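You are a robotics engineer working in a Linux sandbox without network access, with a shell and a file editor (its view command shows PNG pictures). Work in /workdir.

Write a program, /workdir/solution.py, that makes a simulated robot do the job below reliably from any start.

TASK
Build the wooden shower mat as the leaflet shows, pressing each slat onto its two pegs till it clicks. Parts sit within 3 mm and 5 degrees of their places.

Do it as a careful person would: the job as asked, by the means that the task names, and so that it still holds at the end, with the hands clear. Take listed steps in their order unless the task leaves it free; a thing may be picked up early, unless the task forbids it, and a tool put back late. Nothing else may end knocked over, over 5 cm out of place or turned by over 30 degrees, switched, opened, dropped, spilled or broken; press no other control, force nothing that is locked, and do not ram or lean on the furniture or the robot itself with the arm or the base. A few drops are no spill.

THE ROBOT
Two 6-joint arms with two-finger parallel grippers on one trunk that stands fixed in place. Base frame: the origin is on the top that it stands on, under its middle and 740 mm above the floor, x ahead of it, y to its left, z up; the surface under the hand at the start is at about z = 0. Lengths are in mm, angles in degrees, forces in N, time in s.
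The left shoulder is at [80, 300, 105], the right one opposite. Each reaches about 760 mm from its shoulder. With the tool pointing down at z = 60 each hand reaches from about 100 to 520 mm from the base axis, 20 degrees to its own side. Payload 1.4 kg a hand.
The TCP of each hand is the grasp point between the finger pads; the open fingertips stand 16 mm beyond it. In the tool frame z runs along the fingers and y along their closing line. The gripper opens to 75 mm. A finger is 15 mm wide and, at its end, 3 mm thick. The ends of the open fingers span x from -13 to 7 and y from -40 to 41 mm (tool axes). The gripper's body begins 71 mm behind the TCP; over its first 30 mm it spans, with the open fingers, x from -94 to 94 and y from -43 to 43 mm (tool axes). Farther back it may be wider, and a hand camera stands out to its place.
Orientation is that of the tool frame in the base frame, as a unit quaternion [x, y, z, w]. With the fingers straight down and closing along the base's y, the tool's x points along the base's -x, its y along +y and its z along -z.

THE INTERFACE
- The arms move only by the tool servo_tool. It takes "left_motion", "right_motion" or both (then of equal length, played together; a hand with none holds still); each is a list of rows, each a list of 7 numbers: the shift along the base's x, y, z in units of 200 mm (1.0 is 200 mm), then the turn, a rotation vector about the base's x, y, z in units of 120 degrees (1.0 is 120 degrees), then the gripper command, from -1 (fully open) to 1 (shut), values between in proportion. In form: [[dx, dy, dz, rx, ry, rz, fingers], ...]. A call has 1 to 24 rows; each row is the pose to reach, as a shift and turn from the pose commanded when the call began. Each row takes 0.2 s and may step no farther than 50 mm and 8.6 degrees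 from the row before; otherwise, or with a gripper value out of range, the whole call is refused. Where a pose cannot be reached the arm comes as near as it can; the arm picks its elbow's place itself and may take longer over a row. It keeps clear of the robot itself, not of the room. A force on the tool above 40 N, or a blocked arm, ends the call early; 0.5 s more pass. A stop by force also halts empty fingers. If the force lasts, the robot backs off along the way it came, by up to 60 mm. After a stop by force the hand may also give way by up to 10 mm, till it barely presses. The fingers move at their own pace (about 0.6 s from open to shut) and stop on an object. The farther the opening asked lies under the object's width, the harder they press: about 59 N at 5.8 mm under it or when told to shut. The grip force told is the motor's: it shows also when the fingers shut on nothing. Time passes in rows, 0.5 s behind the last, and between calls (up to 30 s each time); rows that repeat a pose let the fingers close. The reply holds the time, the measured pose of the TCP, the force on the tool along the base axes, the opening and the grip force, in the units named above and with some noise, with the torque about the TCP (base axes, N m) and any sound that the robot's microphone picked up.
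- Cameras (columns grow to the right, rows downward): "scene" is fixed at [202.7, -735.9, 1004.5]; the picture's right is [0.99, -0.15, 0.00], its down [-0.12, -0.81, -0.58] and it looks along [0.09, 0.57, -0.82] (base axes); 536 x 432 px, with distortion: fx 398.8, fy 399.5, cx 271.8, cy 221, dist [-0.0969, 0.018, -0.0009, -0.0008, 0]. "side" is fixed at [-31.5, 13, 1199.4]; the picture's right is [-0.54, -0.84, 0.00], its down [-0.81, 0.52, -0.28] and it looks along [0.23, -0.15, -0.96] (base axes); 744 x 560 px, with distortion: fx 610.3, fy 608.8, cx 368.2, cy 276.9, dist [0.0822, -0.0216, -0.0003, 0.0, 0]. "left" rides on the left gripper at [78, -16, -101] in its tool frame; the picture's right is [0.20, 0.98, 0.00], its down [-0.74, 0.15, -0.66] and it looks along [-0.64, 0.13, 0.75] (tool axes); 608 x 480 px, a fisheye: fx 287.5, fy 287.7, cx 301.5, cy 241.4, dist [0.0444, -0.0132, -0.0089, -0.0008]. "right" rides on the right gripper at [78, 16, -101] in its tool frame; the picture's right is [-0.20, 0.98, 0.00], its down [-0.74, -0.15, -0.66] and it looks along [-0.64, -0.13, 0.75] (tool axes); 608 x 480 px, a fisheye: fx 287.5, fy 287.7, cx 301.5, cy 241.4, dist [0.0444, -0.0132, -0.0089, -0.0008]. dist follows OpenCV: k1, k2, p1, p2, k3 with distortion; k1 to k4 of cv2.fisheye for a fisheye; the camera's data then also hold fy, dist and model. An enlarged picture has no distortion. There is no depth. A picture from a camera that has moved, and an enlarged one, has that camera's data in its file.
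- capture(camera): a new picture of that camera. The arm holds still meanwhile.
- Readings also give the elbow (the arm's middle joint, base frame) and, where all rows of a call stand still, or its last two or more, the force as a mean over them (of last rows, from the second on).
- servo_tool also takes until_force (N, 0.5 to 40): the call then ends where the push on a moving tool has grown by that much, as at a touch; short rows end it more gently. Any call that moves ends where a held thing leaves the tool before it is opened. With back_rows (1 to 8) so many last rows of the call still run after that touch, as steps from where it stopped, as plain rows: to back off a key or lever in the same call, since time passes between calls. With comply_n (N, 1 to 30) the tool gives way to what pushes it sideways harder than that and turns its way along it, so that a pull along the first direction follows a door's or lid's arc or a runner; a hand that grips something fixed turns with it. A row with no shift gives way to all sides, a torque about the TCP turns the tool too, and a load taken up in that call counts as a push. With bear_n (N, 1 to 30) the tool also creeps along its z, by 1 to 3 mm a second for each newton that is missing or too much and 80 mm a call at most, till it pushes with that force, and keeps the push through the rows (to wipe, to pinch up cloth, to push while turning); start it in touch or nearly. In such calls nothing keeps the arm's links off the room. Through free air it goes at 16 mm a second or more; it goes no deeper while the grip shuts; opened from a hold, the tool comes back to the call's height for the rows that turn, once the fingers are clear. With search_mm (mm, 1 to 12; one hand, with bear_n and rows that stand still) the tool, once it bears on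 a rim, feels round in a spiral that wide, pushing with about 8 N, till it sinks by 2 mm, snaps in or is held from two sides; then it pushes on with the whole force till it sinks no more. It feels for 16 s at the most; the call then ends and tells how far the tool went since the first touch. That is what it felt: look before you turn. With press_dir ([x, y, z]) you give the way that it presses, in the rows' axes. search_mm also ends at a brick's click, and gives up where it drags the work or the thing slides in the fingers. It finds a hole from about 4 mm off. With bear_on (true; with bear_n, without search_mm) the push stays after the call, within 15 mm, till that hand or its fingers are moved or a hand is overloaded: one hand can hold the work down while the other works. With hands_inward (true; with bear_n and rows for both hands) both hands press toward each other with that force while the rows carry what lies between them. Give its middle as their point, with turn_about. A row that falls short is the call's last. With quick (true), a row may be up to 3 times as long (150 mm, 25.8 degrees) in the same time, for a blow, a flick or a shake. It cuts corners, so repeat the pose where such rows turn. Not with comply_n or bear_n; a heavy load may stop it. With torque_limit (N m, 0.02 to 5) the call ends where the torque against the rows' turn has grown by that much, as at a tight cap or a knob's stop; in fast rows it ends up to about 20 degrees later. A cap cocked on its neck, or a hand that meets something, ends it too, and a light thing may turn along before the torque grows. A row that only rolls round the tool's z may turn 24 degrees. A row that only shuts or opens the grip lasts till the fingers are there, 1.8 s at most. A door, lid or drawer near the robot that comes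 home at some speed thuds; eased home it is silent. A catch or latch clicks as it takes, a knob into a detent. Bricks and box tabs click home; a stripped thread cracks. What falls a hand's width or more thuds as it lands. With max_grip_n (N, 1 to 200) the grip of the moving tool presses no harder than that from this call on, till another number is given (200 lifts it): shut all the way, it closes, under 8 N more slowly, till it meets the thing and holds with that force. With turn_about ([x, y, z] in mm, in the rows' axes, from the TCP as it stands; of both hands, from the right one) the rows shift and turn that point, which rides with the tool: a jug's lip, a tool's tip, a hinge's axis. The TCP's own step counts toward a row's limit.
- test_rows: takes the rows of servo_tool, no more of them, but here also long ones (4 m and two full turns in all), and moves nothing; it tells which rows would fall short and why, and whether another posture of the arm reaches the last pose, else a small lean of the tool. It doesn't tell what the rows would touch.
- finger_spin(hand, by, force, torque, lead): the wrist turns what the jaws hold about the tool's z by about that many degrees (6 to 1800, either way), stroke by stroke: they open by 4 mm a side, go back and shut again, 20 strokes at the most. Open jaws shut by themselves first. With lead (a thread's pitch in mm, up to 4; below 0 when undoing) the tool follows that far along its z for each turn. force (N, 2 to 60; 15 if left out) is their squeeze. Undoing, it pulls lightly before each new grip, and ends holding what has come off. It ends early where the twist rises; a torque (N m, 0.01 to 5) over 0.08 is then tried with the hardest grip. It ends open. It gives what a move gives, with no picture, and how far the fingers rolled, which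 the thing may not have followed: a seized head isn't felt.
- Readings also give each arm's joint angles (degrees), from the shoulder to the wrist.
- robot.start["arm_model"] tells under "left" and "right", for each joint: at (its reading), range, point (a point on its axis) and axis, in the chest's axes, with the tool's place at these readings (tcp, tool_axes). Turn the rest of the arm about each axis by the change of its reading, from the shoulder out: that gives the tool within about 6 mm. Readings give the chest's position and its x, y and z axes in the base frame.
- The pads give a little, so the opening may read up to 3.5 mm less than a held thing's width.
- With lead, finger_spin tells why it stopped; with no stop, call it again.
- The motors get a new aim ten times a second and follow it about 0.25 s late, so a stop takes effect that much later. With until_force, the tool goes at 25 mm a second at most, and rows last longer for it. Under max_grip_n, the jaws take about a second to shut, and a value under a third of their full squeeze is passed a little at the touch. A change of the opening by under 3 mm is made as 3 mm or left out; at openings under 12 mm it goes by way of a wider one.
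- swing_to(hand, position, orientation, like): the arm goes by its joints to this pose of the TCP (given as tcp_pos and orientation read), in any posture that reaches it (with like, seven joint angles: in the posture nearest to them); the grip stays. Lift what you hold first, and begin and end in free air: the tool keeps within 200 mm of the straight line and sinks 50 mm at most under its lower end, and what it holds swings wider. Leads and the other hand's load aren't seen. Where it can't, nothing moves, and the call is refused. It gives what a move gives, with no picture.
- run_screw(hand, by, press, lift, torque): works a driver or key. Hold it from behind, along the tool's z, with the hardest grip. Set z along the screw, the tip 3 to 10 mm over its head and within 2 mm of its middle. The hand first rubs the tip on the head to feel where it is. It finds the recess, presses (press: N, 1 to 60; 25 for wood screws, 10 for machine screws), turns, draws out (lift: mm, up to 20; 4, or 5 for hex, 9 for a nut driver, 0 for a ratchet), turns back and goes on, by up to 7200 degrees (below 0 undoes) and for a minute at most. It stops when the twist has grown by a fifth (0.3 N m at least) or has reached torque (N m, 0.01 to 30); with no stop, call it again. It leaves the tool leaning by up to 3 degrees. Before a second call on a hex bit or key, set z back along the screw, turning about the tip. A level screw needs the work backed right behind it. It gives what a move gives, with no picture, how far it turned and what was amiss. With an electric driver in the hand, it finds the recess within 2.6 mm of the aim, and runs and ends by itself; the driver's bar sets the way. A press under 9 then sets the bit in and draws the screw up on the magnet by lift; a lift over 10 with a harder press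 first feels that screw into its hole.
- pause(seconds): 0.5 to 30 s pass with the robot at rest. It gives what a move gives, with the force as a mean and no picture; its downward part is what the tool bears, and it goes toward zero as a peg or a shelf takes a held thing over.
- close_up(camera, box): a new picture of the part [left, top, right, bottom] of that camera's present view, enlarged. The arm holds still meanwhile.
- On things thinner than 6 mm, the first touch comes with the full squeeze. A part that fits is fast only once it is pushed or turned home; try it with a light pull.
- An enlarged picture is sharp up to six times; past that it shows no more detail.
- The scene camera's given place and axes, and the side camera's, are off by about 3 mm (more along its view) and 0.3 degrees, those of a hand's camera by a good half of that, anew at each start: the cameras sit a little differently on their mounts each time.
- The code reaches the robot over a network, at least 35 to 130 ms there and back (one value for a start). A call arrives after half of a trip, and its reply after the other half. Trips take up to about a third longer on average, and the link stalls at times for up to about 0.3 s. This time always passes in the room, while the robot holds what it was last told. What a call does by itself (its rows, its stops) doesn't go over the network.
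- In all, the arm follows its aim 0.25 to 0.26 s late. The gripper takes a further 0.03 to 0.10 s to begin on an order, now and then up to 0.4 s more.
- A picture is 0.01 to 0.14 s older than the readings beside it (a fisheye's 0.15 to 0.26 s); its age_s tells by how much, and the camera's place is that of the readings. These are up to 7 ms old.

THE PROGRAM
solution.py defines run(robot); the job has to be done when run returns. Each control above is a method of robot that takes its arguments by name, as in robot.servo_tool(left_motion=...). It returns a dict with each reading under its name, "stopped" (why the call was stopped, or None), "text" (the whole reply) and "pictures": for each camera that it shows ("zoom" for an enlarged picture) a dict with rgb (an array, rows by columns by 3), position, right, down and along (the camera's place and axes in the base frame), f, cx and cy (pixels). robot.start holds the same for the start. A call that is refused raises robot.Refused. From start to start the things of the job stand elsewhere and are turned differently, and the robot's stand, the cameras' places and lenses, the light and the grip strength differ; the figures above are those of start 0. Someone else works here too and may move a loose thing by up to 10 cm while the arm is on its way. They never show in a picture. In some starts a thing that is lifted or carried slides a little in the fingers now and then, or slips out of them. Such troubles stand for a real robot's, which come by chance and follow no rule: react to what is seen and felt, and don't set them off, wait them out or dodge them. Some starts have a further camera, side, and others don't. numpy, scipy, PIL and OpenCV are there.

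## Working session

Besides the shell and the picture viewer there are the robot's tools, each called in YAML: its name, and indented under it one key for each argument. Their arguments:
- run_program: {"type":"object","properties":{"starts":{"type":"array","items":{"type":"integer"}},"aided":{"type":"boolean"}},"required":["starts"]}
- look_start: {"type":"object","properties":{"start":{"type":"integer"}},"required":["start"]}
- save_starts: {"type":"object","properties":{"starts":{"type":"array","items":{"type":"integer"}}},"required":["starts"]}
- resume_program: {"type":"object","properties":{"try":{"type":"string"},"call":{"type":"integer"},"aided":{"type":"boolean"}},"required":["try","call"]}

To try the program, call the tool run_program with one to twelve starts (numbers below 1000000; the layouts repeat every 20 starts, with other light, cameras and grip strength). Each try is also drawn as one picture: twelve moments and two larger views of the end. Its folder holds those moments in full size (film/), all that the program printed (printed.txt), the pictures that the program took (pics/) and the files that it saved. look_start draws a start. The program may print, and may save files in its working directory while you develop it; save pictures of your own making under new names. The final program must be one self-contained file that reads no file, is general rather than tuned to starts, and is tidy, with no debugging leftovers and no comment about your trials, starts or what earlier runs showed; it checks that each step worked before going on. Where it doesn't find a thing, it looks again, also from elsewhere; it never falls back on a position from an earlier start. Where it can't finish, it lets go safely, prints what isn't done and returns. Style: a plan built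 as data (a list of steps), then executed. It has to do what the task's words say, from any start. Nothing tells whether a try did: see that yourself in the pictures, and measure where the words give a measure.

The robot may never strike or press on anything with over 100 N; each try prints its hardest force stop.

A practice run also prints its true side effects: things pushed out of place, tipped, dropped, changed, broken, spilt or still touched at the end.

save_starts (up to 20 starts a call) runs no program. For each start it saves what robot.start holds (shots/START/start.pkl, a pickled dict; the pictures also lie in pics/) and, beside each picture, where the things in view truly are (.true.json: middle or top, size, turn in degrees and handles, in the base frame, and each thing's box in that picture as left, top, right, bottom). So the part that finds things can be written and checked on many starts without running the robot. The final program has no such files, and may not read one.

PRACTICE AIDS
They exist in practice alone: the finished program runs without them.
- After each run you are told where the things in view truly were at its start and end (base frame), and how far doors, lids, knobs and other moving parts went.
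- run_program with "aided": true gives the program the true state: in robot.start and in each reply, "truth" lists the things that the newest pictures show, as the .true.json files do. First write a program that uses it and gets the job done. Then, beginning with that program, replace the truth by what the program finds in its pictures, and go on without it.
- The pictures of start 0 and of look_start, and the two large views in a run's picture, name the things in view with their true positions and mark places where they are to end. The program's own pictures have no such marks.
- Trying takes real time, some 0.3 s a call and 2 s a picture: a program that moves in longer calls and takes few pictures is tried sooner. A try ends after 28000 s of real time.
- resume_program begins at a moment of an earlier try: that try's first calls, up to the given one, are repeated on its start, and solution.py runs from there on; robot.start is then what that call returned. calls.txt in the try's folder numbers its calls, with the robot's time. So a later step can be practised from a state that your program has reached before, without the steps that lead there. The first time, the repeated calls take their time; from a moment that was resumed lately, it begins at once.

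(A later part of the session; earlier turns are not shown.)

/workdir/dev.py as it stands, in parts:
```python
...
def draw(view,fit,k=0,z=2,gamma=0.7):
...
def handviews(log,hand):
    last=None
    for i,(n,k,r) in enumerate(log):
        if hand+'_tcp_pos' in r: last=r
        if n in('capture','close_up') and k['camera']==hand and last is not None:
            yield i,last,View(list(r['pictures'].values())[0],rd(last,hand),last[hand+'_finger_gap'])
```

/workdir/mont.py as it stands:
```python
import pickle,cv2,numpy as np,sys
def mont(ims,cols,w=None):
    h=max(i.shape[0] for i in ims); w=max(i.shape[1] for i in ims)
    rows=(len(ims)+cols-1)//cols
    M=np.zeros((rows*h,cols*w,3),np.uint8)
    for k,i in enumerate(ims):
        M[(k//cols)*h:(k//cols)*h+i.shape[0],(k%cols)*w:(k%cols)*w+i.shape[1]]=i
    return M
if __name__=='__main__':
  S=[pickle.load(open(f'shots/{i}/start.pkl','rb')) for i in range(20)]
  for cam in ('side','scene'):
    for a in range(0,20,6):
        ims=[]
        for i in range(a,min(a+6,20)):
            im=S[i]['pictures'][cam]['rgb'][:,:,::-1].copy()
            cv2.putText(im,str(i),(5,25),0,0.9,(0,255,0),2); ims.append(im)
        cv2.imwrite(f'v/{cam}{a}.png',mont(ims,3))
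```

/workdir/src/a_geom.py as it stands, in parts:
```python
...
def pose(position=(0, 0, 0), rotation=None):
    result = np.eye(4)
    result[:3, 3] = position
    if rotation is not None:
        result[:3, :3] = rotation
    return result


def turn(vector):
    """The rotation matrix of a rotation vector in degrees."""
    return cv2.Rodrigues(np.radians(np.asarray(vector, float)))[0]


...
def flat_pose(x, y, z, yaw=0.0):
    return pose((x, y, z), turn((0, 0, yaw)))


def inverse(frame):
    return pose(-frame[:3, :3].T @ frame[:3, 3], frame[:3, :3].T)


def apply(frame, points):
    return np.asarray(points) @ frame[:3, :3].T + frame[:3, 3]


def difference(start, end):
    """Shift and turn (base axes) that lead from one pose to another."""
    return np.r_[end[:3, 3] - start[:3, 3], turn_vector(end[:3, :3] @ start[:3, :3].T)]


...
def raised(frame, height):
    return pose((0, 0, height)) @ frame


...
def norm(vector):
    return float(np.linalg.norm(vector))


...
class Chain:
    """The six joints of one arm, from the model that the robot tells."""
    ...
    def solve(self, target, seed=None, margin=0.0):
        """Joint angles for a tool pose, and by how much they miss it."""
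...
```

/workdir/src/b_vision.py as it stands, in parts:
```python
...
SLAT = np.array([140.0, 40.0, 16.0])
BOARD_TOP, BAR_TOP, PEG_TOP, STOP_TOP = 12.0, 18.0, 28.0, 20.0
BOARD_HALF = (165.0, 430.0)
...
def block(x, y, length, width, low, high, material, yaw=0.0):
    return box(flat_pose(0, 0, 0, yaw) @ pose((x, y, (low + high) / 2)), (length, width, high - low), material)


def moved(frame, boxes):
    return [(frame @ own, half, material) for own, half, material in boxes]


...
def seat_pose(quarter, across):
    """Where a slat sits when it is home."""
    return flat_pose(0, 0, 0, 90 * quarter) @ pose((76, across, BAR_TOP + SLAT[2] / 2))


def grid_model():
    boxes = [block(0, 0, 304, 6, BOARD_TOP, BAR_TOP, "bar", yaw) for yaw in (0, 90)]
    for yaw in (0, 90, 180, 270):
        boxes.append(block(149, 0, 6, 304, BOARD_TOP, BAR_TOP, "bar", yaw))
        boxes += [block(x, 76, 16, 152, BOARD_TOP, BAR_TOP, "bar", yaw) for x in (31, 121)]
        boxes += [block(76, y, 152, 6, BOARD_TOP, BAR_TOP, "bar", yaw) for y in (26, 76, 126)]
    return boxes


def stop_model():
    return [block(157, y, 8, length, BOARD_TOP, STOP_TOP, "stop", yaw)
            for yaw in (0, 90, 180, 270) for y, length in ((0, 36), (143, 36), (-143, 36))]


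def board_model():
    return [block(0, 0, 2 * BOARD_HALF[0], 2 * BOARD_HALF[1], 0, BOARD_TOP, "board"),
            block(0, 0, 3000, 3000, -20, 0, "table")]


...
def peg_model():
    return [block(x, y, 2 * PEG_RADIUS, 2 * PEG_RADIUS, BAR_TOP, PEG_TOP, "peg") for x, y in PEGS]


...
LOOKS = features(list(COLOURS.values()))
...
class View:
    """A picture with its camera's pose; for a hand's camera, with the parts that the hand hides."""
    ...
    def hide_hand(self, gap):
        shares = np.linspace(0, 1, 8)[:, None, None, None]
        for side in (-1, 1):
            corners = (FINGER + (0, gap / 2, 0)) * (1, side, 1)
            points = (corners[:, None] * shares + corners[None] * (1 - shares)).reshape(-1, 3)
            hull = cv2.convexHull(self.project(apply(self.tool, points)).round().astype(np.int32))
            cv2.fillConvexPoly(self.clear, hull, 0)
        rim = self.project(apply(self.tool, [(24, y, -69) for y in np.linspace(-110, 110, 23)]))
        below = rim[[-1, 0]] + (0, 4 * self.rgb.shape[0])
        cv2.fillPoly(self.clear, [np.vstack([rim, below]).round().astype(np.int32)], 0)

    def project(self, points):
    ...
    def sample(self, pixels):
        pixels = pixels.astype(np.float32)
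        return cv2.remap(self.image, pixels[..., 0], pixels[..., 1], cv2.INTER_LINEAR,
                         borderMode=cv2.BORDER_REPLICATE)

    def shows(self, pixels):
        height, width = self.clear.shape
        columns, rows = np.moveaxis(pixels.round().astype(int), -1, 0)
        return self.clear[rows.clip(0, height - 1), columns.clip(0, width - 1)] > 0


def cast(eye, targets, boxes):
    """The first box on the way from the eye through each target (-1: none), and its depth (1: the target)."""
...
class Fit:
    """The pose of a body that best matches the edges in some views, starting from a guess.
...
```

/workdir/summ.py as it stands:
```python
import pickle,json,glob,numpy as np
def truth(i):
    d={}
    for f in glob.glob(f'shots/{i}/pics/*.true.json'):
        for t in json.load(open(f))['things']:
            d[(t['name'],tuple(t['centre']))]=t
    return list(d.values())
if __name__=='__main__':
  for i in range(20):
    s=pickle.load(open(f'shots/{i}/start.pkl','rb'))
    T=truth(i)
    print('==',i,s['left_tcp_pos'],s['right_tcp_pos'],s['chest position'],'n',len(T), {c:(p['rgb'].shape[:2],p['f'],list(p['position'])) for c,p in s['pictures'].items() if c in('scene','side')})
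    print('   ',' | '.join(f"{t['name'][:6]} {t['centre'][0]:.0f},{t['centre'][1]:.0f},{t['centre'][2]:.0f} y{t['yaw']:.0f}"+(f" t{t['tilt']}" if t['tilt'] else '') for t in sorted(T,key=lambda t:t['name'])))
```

View /workdir/v/a.png

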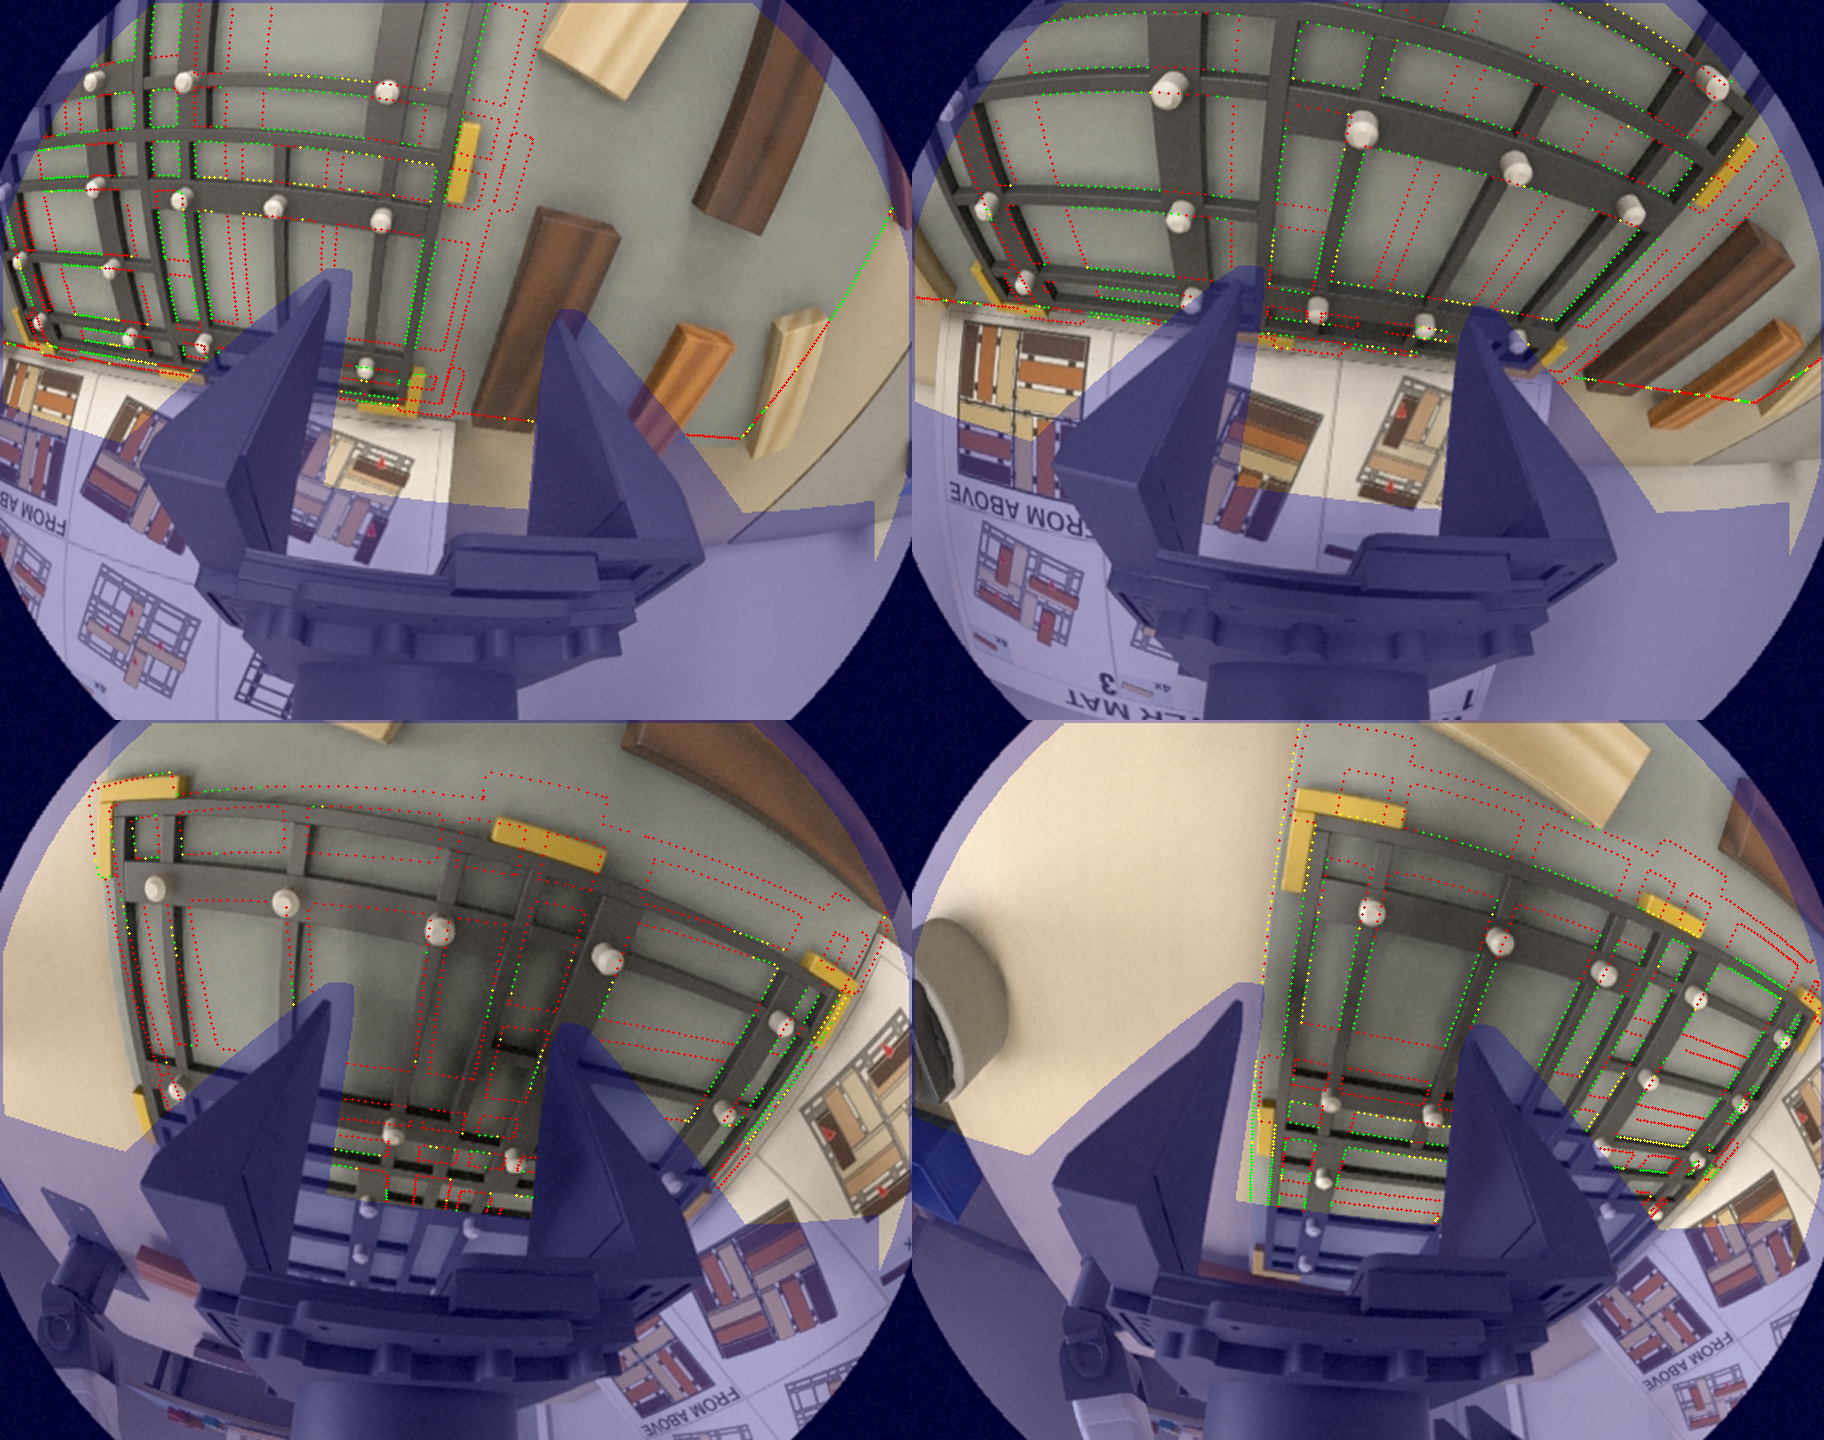

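```bash
cd /workdir; python3 - <<'E'
s=open('src/b_vision.py').read()
s=s.replace("[(24, y, -69) for y in np.linspace(-110, 110, 23)]","[(18, y, -70) for y in np.linspace(-70, 70, 15)]")
s=s.replace("""        below = rim[[-1, 0]] + (0, 4 * self.rgb.shape[0])
""","""        below = rim[[-1, 0]] * (3, 1) + (-2 * self.centre[0], 4 * self.rgb.shape[0])
""")
s+='''

def plane_points(frame, half_x, half_y, step):
    """A raster of points in a frame's xy plane; rows go along x, columns along y."""
    xs, ys = (np.arange(-round(half / step), round(half / step) + 1) * step for half in (half_x, half_y))
    return apply(frame, np.stack(np.meshgrid(xs, ys, [0.0], indexing="ij"), -1)[:, :, 0])


def detail(image, valid, width):
    """The image less its local mean, so that soft shadows drop out."""
    weight = valid.astype(np.float32)[..., None]
    mean = cv2.GaussianBlur(image * weight, (0, 0), width)
    mean /= cv2.GaussianBlur(weight, (0, 0), width)[..., None] + 1e-3
    return cv2.GaussianBlur((image - mean) * weight, (0, 0), 0.8)


def peaks(score, count, spacing):
    """The indices of the highest local maxima of a map, best first."""
    top = score == cv2.dilate(score, np.ones((spacing, spacing), np.uint8))
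    places = np.argwhere(top)
    return places[np.argsort(-score[top])[:count]]


def grid_shifts(view, model, guess, others, radius, count):
    """Likely poses of the grid near a guess, by matching its pattern in the plane of its bars."""
    step, eye = 2.0, view.camera[:3, 3]
    margin = int(radius / step)
    points = plane_points(raised(guess, BAR_TOP), 180, 180, step)
    boxes = moved(guess, model)
    first, _ = cast(eye, points.reshape(-1, 3), boxes)
    expected = LOOKS[np.array([material for _, _, material in boxes])[first]].reshape(points.shape)
    expected = detail(expected, np.ones(points.shape[:2]), 8)
    wide = plane_points(raised(guess, BAR_TOP), 180 + margin * step, 180 + margin * step, step)
    pixels = view.project(wide)
    valid = view.shows(pixels) & (cast(eye, wide.reshape(-1, 3), others)[0] < 0).reshape(wide.shape[:2])
    rays = wide - eye
    steepness = (np.abs(rays[..., 2]) / np.linalg.norm(rays, axis=2)).astype(np.float32)
    seen = detail(view.sample(pixels), valid, 8) * steepness[..., None] ** 2
    score = cv2.matchTemplate(seen, expected, cv2.TM_CCORR)
    return [guess @ pose((*(place - margin) * step, 0)) for place in peaks(score, count, 5)]
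'''
open('src/b_vision.py','w').write(s)
E
cat > t1.py <<'E'
from dev import *
L=pickle.load(open('runs/003_start0/log.pkl','rb'))+pickle.load(open('runs/005_start0/log.pkl','rb'))[0]
G=flat_pose(370,-45,0); ims=[]
model=grid_model()+stop_model()+board_model()+peg_model()
D=[]
for i,r,v in handviews(L,'left'):
    t=time.time()
    for k,g in enumerate(grid_shifts(v,model,G,[],30,3)):
        f=Fit([v],model,g,[10,10,10,4,4,4],reaches=(16,10,6,3),pivot=v.tool[:3,3])
        if f.share>0.7: break
    true=G@inverse(f.pose)@v.tool
    D.append((v.tool,true))
    print(i,k,np.array(r['left_joint angles']),difference(v.tool,true),f.count,round(f.share,2),round(time.time()-t,2),round(np.median(abs(f.misses)),2))
    ims.append(draw(v,f,z=1.5))
cv2.imwrite('v/a.png',mont([ims[i] for i in (2,3)],2))
c=Chain(pickle.load(open('shots/0/start.pkl','rb')),'left')
for a,b in D: 
    q=c.solve(a)[0]; print(q,c.solve(b)[0]-q)
E
python3 t1.py
```

```text
1 0 [27.3 36.1  0.  61.8 80.5 88.9 25.9] [ 1.95 14.52  0.83  1.71  1.4   0.91] 1272 0.9 0.12 0.29
4 0 [31.1 48.2  0.  43.7 85.2 89.5 31. ] [ 1.06  9.12 -0.87  1.98  1.34  1.5 ] 1265 0.86 0.11 0.32
7 0 [ 40.8  49.5   0.   45.6  69.2 103.6  39.6] [-6.06 12.89 -4.37  2.8   2.6   1.07] 1014 0.84 0.1 0.32
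10 2 [ 47.6  35.2   0.   72.8  73.1  90.3 -43. ] [ -7.62 -30.1   -3.52   3.42  -1.57  -0.29] 194 0.13 0.27 999.98
13 0 [ 60.   20.4   0.   92.6  66.9  89.9 -30.2] [ 8.01 14.58  0.79  3.96  0.76  0.18] 1204 0.89 0.12 0.35
16 2 [ 53.8   5.8   0.  111.1  45.8  77.3 -34.2] [ 7.45 -4.06 -3.05 -1.33  2.9   0.9 ] 417 0.28 0.31 999.48
19 0 [32.  43.7  0.  57.  80.  90.4 32.6] [ 1.79  3.04  3.92  1.29 -0.02 -0.09] 1267 0.9 0.12 0.28
28 0 [31.6 46.2  0.  52.1 82.8 90.4 33. ] [0.32 5.84 0.04 2.17 1.36 1.14] 1185 0.88 0.11 0.28
37 0 [31.8 46.3  0.  54.  82.9 90.4 33.2] [1.53 7.77 0.18 2.26 1.46 1.31] 1103 0.89 0.11 0.26
46 0 [31.5 46.3  0.  56.4 82.1 90.4 33.2] [ 0.02  6.83 -1.08  2.43  1.65  1.17] 1056 0.89 0.11 0.27
55 0 [31.8 46.2  0.  56.2 82.1 90.4 33.3] [ 1.68  8.51 -0.76  2.39  1.54  1.4 ] 1056 0.89 0.1 0.27
64 0 [31.8 46.1  0.  54.1 82.8 90.5 33.3] [ 2.17  8.06 -1.49  2.27  1.42  1.46] 1110 0.9 0.11 0.27
73 0 [31.8 46.1  0.  53.7 82.7 90.5 33.3] [ 0.83  8.35 -0.56  2.37  1.6   1.41] 1126 0.9 0.11 0.27
78 0 [ 48.2  14.2   0.  108.6  56.1  94.1  51.2] [ 6.04 12.9  -2.04  2.95  0.39  1.74] 779 0.72 0.1 0.35
79 2 [ 48.2  14.2   0.  108.6  56.1  94.1  51.2] [27.67 13.15 -4.09  3.33 -1.31  0.78] 115 0.26 0.18 999.83
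87 0 [31.6 26.3  0.  82.4 65.5 95.9 30.8] [ 1.82 10.25  1.13  1.69  1.23  1.68] 1085 0.93 0.1 0.27
96 0 [30.5 26.6  0.  81.6 65.5 95.9 30.6] [-2.58  7.61 -1.84  2.29  1.76  1.36] 1054 0.94 0.1 0.28
103 0 [28.4 25.7  0.  79.2 63.7 94.  28.7] [-2.14  7.91 -3.79  2.25  1.95  1.55] 1135 0.91 0.1 0.3
114 0 [29.8 25.8  0.  79.8 63.7 94.2 28.9] [-0.77  9.84 -2.36  1.92  1.85  1.57] 1147 0.92 0.1 0.29
116 0 [30.2 25.8  0.  81.1 64.4 94.7 29.7] [-1.8   8.39 -2.01  2.07  1.78  1.33] 1137 0.94 0.1 0.29
118 0 [30.5 25.8  0.  81.  64.4 94.7 29.7] [-1.58  8.62 -2.    2.07  1.78  1.43] 1146 0.94 0.1 0.29
120 0 [29.5 25.8  0.  80.9 64.4 94.7 29.7] [-1.56  8.75 -2.02  2.03  1.85  1.47] 1055 0.93 0.1 0.28
122 0 [30.2 26.6  0.  81.1 64.8 95.  29.7] [-1.87  8.41 -2.01  2.17  1.74  1.35] 1082 0.93 0.1 0.29
124 0 [30.4 26.5  0.  80.9 64.4 95.  29.8] [-1.56  9.05 -2.48  2.13  1.78  1.47] 1096 0.94 0.1 0.29
126 0 [29.9 26.5  0.  80.8 64.9 95.1 29.8] [-1.17  9.27 -2.19  2.05  1.8   1.53] 1037 0.93 0.1 0.28
132 0 [ 54.5  26.3   0.   85.5  72.3  91.1 -35.9] [10.31 11.15 -0.23  2.68  0.33  1.52] 970 0.92 0.1 0.31
141 0 [ 53.4  26.2   0.   84.5  72.4  90.9 -36.3] [ 5.56 12.2  -1.7   3.49  0.73  1.14] 953 0.93 0.1 0.31
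148 0 [ 51.3  24.6   0.   82.7  70.6  89.2 -38. ] [ 4.43 12.77 -3.18  3.65  1.27  1.24] 1292 0.91 0.11 0.33
159 0 [ 52.4  24.5   0.   82.9  71.   89.4 -37.9] [ 8.23 12.65 -1.76  2.86  0.8   1.48] 1328 0.92 0.11 0.34
161 0 [ 52.8  24.5   0.   83.5  71.5  89.7 -37.3] [ 7.01 11.61 -1.22  3.06  0.76  1.26] 1239 0.93 0.11 0.32
163 0 [ 53.3  24.5   0.   83.5  71.4  89.8 -37.1] [ 6.66 11.94 -1.16  3.13  0.79  1.29] 1248 0.95 0.11 0.32
165 0 [ 52.3  24.5   0.   83.5  71.5  89.8 -37.1] [ 6.46 11.5  -1.32  3.05  0.8   1.23] 1269 0.93 0.11 0.31
167 0 [ 53.2  24.6   0.   83.8  72.   90.  -37. ] [ 7.41 12.88 -0.89  3.    0.79  1.35] 1175 0.94 0.11 0.31
169 0 [ 53.3  24.8   0.   83.6  71.4  90.1 -37. ] [ 7.19 11.93 -1.32  3.01  0.74  1.32] 1207 0.93 0.11 0.32
171 0 [ 52.6  24.8   0.   83.7  71.9  90.3 -37.1] [ 7.61 12.11 -1.01  2.93  0.72  1.34] 1187 0.92 0.1 0.33
[27.35 36.01 61.9  80.38 88.93 25.99] [-1.58  0.99 -1.58  2.61  0.9  -0.68]
[31.04 48.26 43.5  85.3  89.36 31.06] [-0.76  1.99 -3.24  2.7   1.04  0.7 ]
[ 40.83  49.68  45.17  69.47 103.58  39.65] [-0.52  1.3  -1.71  4.32  0.56  0.45]
[ 47.64  35.19  72.79  73.05  90.3  -43.  ] [ 4.64  6.73 -9.59  4.62  3.26  4.46]
[ 60.02  20.31  92.64  66.86  89.81 -30.31] [-1.67  1.73 -1.76  3.81  1.42 -1.44]
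[ 53.82   5.79 111.11  45.75  77.35 -34.08] [-2.25  2.42 -1.91  0.29 -3.37 -0.39]
[31.97 43.72 56.92 80.   90.4  32.54] [-0.03  0.97 -2.56  2.25  1.1  -0.1 ]
[31.66 46.1  52.14 82.72 90.47 33.04] [-0.34  2.26 -3.7   3.75  1.11  0.85]
[31.83 46.34 53.96 82.92 90.38 33.22] [-0.65  2.33 -3.74  3.85  1.11  0.75]
[31.58 46.43 56.13 82.22 90.49 33.2 ] [-0.44  2.3  -3.27  3.66  1.13  0.86]
[31.85 46.26 56.04 82.16 90.41 33.24] [-0.74  2.31 -3.4   3.67  1.16  0.78]
[31.82 46.16 53.89 82.92 90.41 33.32] [-0.72  2.37 -3.44  3.48  1.14  0.82]
[31.78 46.17 53.63 82.76 90.4  33.39] [-0.66  2.25 -3.41  3.78  1.13  0.83]
[ 48.23  14.16 108.6   56.1   94.16  51.17] [-1.59  1.08 -0.75  2.12  1.71  0.16]
[ 48.23  14.16 108.6   56.1   94.16  51.17] [-3.45  3.43 -3.55  1.36  3.22 -2.71]
[31.6  26.36 82.32 65.5  95.93 30.84] [-1.15  1.03 -1.65  2.61  0.86  0.46]
[30.55 26.63 81.52 65.61 95.94 30.57] [-0.37  1.31 -1.35  2.82  1.16  0.9 ]
[28.51 25.73 79.19 63.71 94.13 28.79] [-0.43  1.49 -1.4   2.77  1.24  0.93]
[29.82 25.76 79.84 63.75 94.29 28.96] [-0.89  1.27 -1.37  2.7   0.86  0.56]
[30.24 25.86 81.03 64.53 94.69 29.77] [-0.58  1.24 -1.32  2.7   1.    0.63]
[30.49 25.86 80.95 64.51 94.76 29.67] [-0.63  1.26 -1.35  2.73  0.99  0.68]
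[29.55 25.85 80.77 64.48 94.8  29.75] [-0.67  1.3  -1.42  2.78  0.97  0.68]
[30.23 26.56 81.06 64.85 94.88 29.79] [-0.55  1.26 -1.31  2.71  1.09  0.69]
[30.38 26.54 80.86 64.35 95.04 29.79] [-0.67  1.27 -1.24  2.65  1.04  0.68]
[29.92 26.57 80.65 65.   95.13 29.8 ] [-0.76  1.3  -1.33  2.67  0.98  0.67]
[ 54.56  26.38  85.34  72.4   91.18 -35.81] [-1.87  1.84 -1.97  2.47  1.35 -0.23]
[ 53.43  26.07  84.66  72.3   90.93 -36.22] [-1.26  1.88 -1.5   2.84  1.53 -0.  ]
[ 51.29  24.53  82.71  70.58  89.21 -37.96] [-1.24  2.13 -1.75  3.25  1.33 -0.01]
[ 52.43  24.46  82.9   70.92  89.29 -37.89] [-1.76  1.78 -1.69  2.65  1.15 -0.28]
[ 52.83  24.42  83.61  71.44  89.61 -37.25] [-1.47  1.88 -1.86  2.86  1.28 -0.18]
[ 53.35  24.61  83.42  71.48  89.84 -37.05] [-1.45  1.83 -1.79  2.93  1.28 -0.14]
[ 52.26  24.53  83.41  71.56  89.83 -37.09] [-1.4   1.85 -1.8   2.83  1.27 -0.15]
[ 53.17  24.56  83.81  71.97  90.07 -36.99] [-1.68  1.67 -1.6   2.78  1.22 -0.29]
[ 53.29  24.81  83.6   71.36  90.15 -37.03] [-1.53  1.79 -1.71  2.76  1.25 -0.19]
[ 52.55  24.84  83.67  71.97  90.17 -37.13] [-1.62  1.76 -1.73  2.71  1.26 -0.24]
```

```bash
cd /workdir
cat > t2.py <<'E'
from dev import *
import dev
L=pickle.load(open('runs/003_start0/log.pkl','rb'))+pickle.load(open('runs/005_start0/log.pkl','rb'))[0]
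G=flat_pose(370,-45,0)
model=grid_model()+stop_model()+board_model()+peg_model()
V=[]
for i,r,v in handviews(L,'left'):
    if i not in (1,4,7,13,19,87,148,163): continue
    g=grid_shifts(v,model,G,[],30,1)[0]
    f=Fit([v],model,g,[10,10,10,4,4,4],reaches=(16,10,6,3),pivot=v.tool[:3,3]); V.append((v,f.pose))
o=pickle.load(open('runs/002_start0/zooms.pkl','rb'))
v=View(o[1]['pictures']['zoom']); f=Fit([v],model,G,[5,5,5,1,1,1],reaches=(10,6,3)); print(difference(G,f.pose),f.share); V.append((v,f.pose))
def mk(p):
    bt,tt,w0,w1,w2,w3,st,sx,sw,sl,cl=p
    b=[block(0,0,304,w0,12,bt,'bar',y) for y in (0,90)]
    for yaw in (0,90,180,270):
        b.append(block(152-w1/2,0,w1,304,12,bt,'bar',yaw))
        b+=[block(x,76,w2,152,12,bt,'bar',yaw) for x in (31,121)]
        b+=[block(76,y,152,w3,12,tt,'bar',yaw) for y in (26,76,126)]
        b+=[block(sx,y,sw,l,12,st,'stop',yaw) for y,l in ((0,sl),(sx+sw/2-cl/2,cl),(-(sx+sw/2-cl/2),cl))]
    return b+board_model()+peg_model()
def cost(p):
    m=mk(p); c=[]
    for v,g in V:
        f=Fit([v],m,g,[10,10,10,4,4,4],reaches=(3,)); c.append(np.minimum(abs(f.misses),1.5))
    return np.concatenate(c).mean()
p=np.array([18,18,6,6,16,6,20,157,8,36,36.]); best=cost(p); print(best)
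for st in (1,.5,.25):
  for it in range(2):
    for j in range(len(p)):
        for s in (st,-st):
            q=p.copy(); q[j]+=s; c=cost(q)
            if c<best: p,best=q,c; break
  print(p,best)
E
time python3 t2.py
```

```text
[-2.24  0.66  0.64  0.05  0.18  0.01] 0.9504984530766587
0.4065807309100059
[ 18.  17.   6.   6.  16.   6.  18. 157.   8.  36.  38.] 0.3617814208585423
[ 17.5  17.    6.    6.   16.    6.   18.  157.    8.   36.   38. ] 0.3436065781891487
[ 17.5   17.     6.     6.    16.     6.    18.25 157.     8.    36.25  38.  ] 0.3430814555967462
real	0m24.660s
user	0m24.798s
sys	0m0.068s
```

```bash
cd /workdir; python3 - <<'E'
s=open('src/b_vision.py').read()
s=s.replace("12.0, 18.0, 28.0, 20.0","12.0, 18.0, 28.0, 18.5")
s=s.replace("block(76, y, 152, 6, BOARD_TOP, BAR_TOP,","block(76, y, 152, 6, BOARD_TOP, BAR_TOP - 1,")
s=s.replace("((0, 36), (143, 36), (-143, 36))","((0, 36), (142, 38), (-142, 38))")
open('src/b_vision.py','w').write(s)
E
cat > t3.py <<'E'
from dev import *
from summ import truth
s=pickle.load(open('shots/0/start.pkl','rb'))
C={h:Chain(s,h) for h in('left','right')}
def grasp(a,p): return pose((a,0,-2))@pose((0,0,0),turn((0,-p,0))@np.diag([-1,1,-1.]))@pose((0,0,-16))
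def ok(h,S,g,m=5):
    c=C[h]
    for dz in (0,20):
        T=raised(S@g,dz)
        seed=c.rest.copy(); 
        q,e=c.solve(T,seed,margin=m)
        if e>0.5 or q[2]<25: return False
    return True
def best(h,S,a):
    o=[]
    for fl in (0,180):
        ps=[p for p in range(-20,45,5) if ok(h,S@flat_pose(0,0,0,fl),grasp(a,p))]
        o.append(f"{ps[0]}..{ps[-1]}" if ps else '-')
    return '/'.join(o)
for gx,gy in ((370,5),(370,105),(370,-95),(320,5)):
    print(gx,gy)
    for q in range(4):
        for ac in (26,76,126):
            S=flat_pose(gx,gy,0)@seat_pose(q,ac)
            print('  ',q,ac,S[:2,3],' L',best('left',S,0),best('left',S,-25),' R',best('right',S,0),best('right',S,-25))
E
time python3 t3.py
```

```text
370 5
   0 26 [446.  31.]  L 10..40/- 5..40/-  R 15..40/- 10..40/-
   0 76 [446.  81.]  L 5..40/- 0..40/-  R 25..40/- 20..40/-
   0 126 [446. 131.]  L 0..40/- -5..40/-  R 40..40/- 35..40/-
   1 26 [344.  81.]  L -/-15..40 -/-20..40  R 10..40/- 5..40/-
   1 76 [294.  81.]  L -/-20..40 -/-20..40  R 5..40/- 0..40/-
   1 126 [244.  81.]  L -/-20..40 -/-20..40  R 0..40/- -5..40/-
   2 26 [294. -21.]  L -/-10..40 -/-15..40  R -/-15..40 -/-15..40
   2 76 [294. -71.]  L -/0..40 -/-5..40  R -/-15..40 -/-20..40
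   2 126 [ 294. -121.]  L -/10..40 -/5..40  R -/-20..40 -/-20..40
   3 26 [396. -71.]  L 15..40/- 10..40/-  R -20..-20/-5..40 -/-10..40
   3 76 [446. -71.]  L 25..40/- 20..40/-  R -20..-10/0..40 -20..-20/0..40
   3 126 [496. -71.]  L 40..40/- 35..40/-  R -20..0/15..40 -20..-10/10..40
370 105
   0 26 [446. 131.]  L 0..40/- -5..40/-  R 40..40/- 35..40/-
   0 76 [446. 181.]  L 0..40/- -5..40/-  R -/- -/-
   0 126 [446. 231.]  L -5..40/- -5..40/-  R -/- -/-
   1 26 [344. 181.]  L -20..10/-20..40 -20..5/-20..40  R 30..40/- 25..40/-
   1 76 [294. 181.]  L -20..5/-20..40 -20..0/-20..40  R 20..40/- 15..40/-
   1 126 [244. 181.]  L -20..0/-20..40 -20..-10/-20..40  R 15..40/- 10..40/-
   2 26 [294.  79.]  L -/-20..40 -/-20..40  R -/0..40 -/-5..40
   2 76 [294.  29.]  L -/-15..40 -/-20..40  R -/-10..40 -/-10..40
   2 126 [294. -21.]  L -/-10..40 -/-15..40  R -/-15..40 -/-15..40
   3 26 [396.  29.]  L 0..40/- -5..40/-  R -/10..40 -/5..40
   3 76 [446.  29.]  L 10..40/- 5..40/-  R -/15..40 -/15..40
   3 126 [496.  29.]  L 20..40/-20..-20 15..40/-  R -/30..40 -/25..40
370 -95
   0 26 [446. -69.]  L 25..40/- 20..40/-  R 5..40/- 0..40/-
   0 76 [446. -19.]  L 15..40/- 10..40/-  R 10..40/- 5..40/-
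   0 126 [446.  31.]  L 10..40/- 5..40/-  R 15..40/- 10..40/-
   1 26 [344. -19.]  L -/0..40 -/-5..40  R -5..40/- -10..40/-
   1 76 [294. -19.]  L -/-5..40 -/-10..40  R -10..40/- -15..40/-
   1 126 [244. -19.]  L -/-10..40 -/-10..40  R -15..40/- -15..40/-
   2 26 [ 294. -121.]  L -/10..40 -/5..40  R -/-20..40 -/-20..40
   2 76 [ 294. -171.]  L -/30..40 -/25..40  R -/-20..40 -/-20..40
   2 126 [ 294. -221.]  L -/- -/-  R -/-20..40 -/-20..40
   3 26 [ 396. -171.]  L 35..40/- 30..40/-  R -20..15/-20..40 -20..5/-20..40
   3 76 [ 446. -171.]  L -/- 40..40/-  R -20..20/-15..40 -20..15/-20..40
   3 126 [ 496. -171.]  L -/- -/-  R -20..10/0..40 -20..5/-5..40
320 5
   0 26 [396.  31.]  L 0..40/- -5..40/-  R 10..40/- 5..40/-
   0 76 [396.  81.]  L -5..40/- -5..40/-  R 15..40/- 15..40/-
   0 126 [396. 131.]  L -5..40/- -10..40/-  R 30..40/- 25..40/-
   1 26 [294.  81.]  L -/-20..40 -/-20..40  R 5..40/- 0..40/-
   1 76 [244.  81.]  L -/-20..40 -/-20..40  R 0..40/- -5..40/-
   1 126 [194.  81.]  L -/-20..40 -/-20..40  R 0..40/- -5..40/-
   2 26 [244. -21.]  L -/-15..40 -/-20..40  R -/-20..40 -/-20..40
   2 76 [244. -71.]  L -/-10..40 -/-15..40  R -/-20..40 -/-20..40
   2 126 [ 244. -121.]  L -/5..40 -/0..40  R -/-20..40 -/-20..40
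   3 26 [346. -71.]  L 10..40/- 5..40/-  R -/-15..40 -/-20..40
   3 76 [396. -71.]  L 15..40/- 10..40/-  R -20..-20/-5..40 -/-10..40
   3 126 [446. -71.]  L 25..40/- 20..40/-  R -20..-10/0..40 -20..-20/0..40
real	0m22.026s
user	0m22.086s
sys	0m0.060s
```

```bash
cd /workdir; cat > t4.py <<'E'
from dev import *
from summ import truth
rows={}
ims=[]
for i in range(20):
    s=pickle.load(open(f'shots/{i}/start.pkl','rb')); T=truth(i)
    g=[t for t in T if t['name']=='drainage grid'][0]; G=flat_pose(*g['centre'][:2],0)
    for cam in ('scene','side'):
        v=View(s['pictures'][cam])
        # board colour in big cells
        cells=np.array([apply(G@flat_pose(0,0,0,90*q),(76+a,y,12)) for q in range(4) for y in (51,101) for a in (-10,0,10)])
        b=np.median(v.sample(v.project(cells[None]))[0],0)
        rows.setdefault('board',[]).append(b)
        tb=v.sample(v.project(plane_points(G@pose((-210,0,0)),15,100,5))).reshape(-1,3)
        rows.setdefault('table',[]).append(np.median(tb,0)-b)
        for t in T:
            if 'slat' in t['name'] and t['tilt']==0 and abs(t['centre'][1]-g['centre'][1])<240:
                f=v.sample(v.project(plane_points(flat_pose(*t['centre'][:2],28,t['yaw']),60,14,3))).reshape(-1,3)
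                rows.setdefault(t['name'],[]).append(np.median(f,0)-b)
        if cam=='scene':
            px=v.project(plane_points(raised(G,28),230,520,2)).astype(np.float32)
            im=cv2.remap(v.rgb,px[...,0],px[...,1],cv2.INTER_CUBIC)[::-1,::-1,::-1].copy(); cv2.putText(im,str(i),(5,25),0,0.9,(0,255,0),2); ims.append(im)
for k,r in rows.items():
    r=np.array(r); print(k,len(r)); print(np.percentile(r,[2,15,50,85,98],axis=0).T)
print(dict(zip(MATERIALS,LOOKS-LOOKS[3])),LOOKS[3])
cv2.imwrite('v/a.png',mont(ims,4))
E
python3 t4.py
```

```text
board 40
[[ 2.22  2.27  2.34  2.44  2.53]
 [-0.12 -0.06 -0.02  0.07  0.11]
 [-0.    0.03  0.08  0.11  0.16]]
table 40
[[0.   0.13 0.17 0.24 0.38]
 [0.06 0.13 0.17 0.18 0.2 ]
 [0.   0.1  0.11 0.13 0.14]]
cream slat 76
[[-0.39  0.01  0.13  0.2   0.34]
 [ 0.1   0.18  0.25  0.27  0.28]
 [ 0.01  0.21  0.25  0.27  0.3 ]]
orange slat 34
[[-0.27 -0.14 -0.08  0.11  0.24]
 [ 0.08  0.19  0.73  0.79  0.86]
 [-0.01  0.07  0.4   0.51  0.59]]
brown slat 42
[[-0.47 -0.43 -0.37 -0.29  0.16]
 [ 0.08  0.26  0.44  0.48  0.51]
 [-0.03  0.09  0.13  0.14  0.18]]
{'cream': array([0.12, 0.3 , 0.25], dtype=float32), 'orange': array([-0.18,  0.95,  0.57], dtype=float32), 'brown': array([-0.41,  0.63,  0.1 ], dtype=float32), 'board': array([0., 0., 0.], dtype=float32), 'bar': array([-0.36,  0.03, -0.11], dtype=float32), 'peg': array([ 0.22,  0.07, -0.04], dtype=float32), 'stop': array([-0.03,  0.37,  1.04], dtype=float32), 'table': array([0.1 , 0.22, 0.12], dtype=float32)} [ 2.45 -0.03  0.08]
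```

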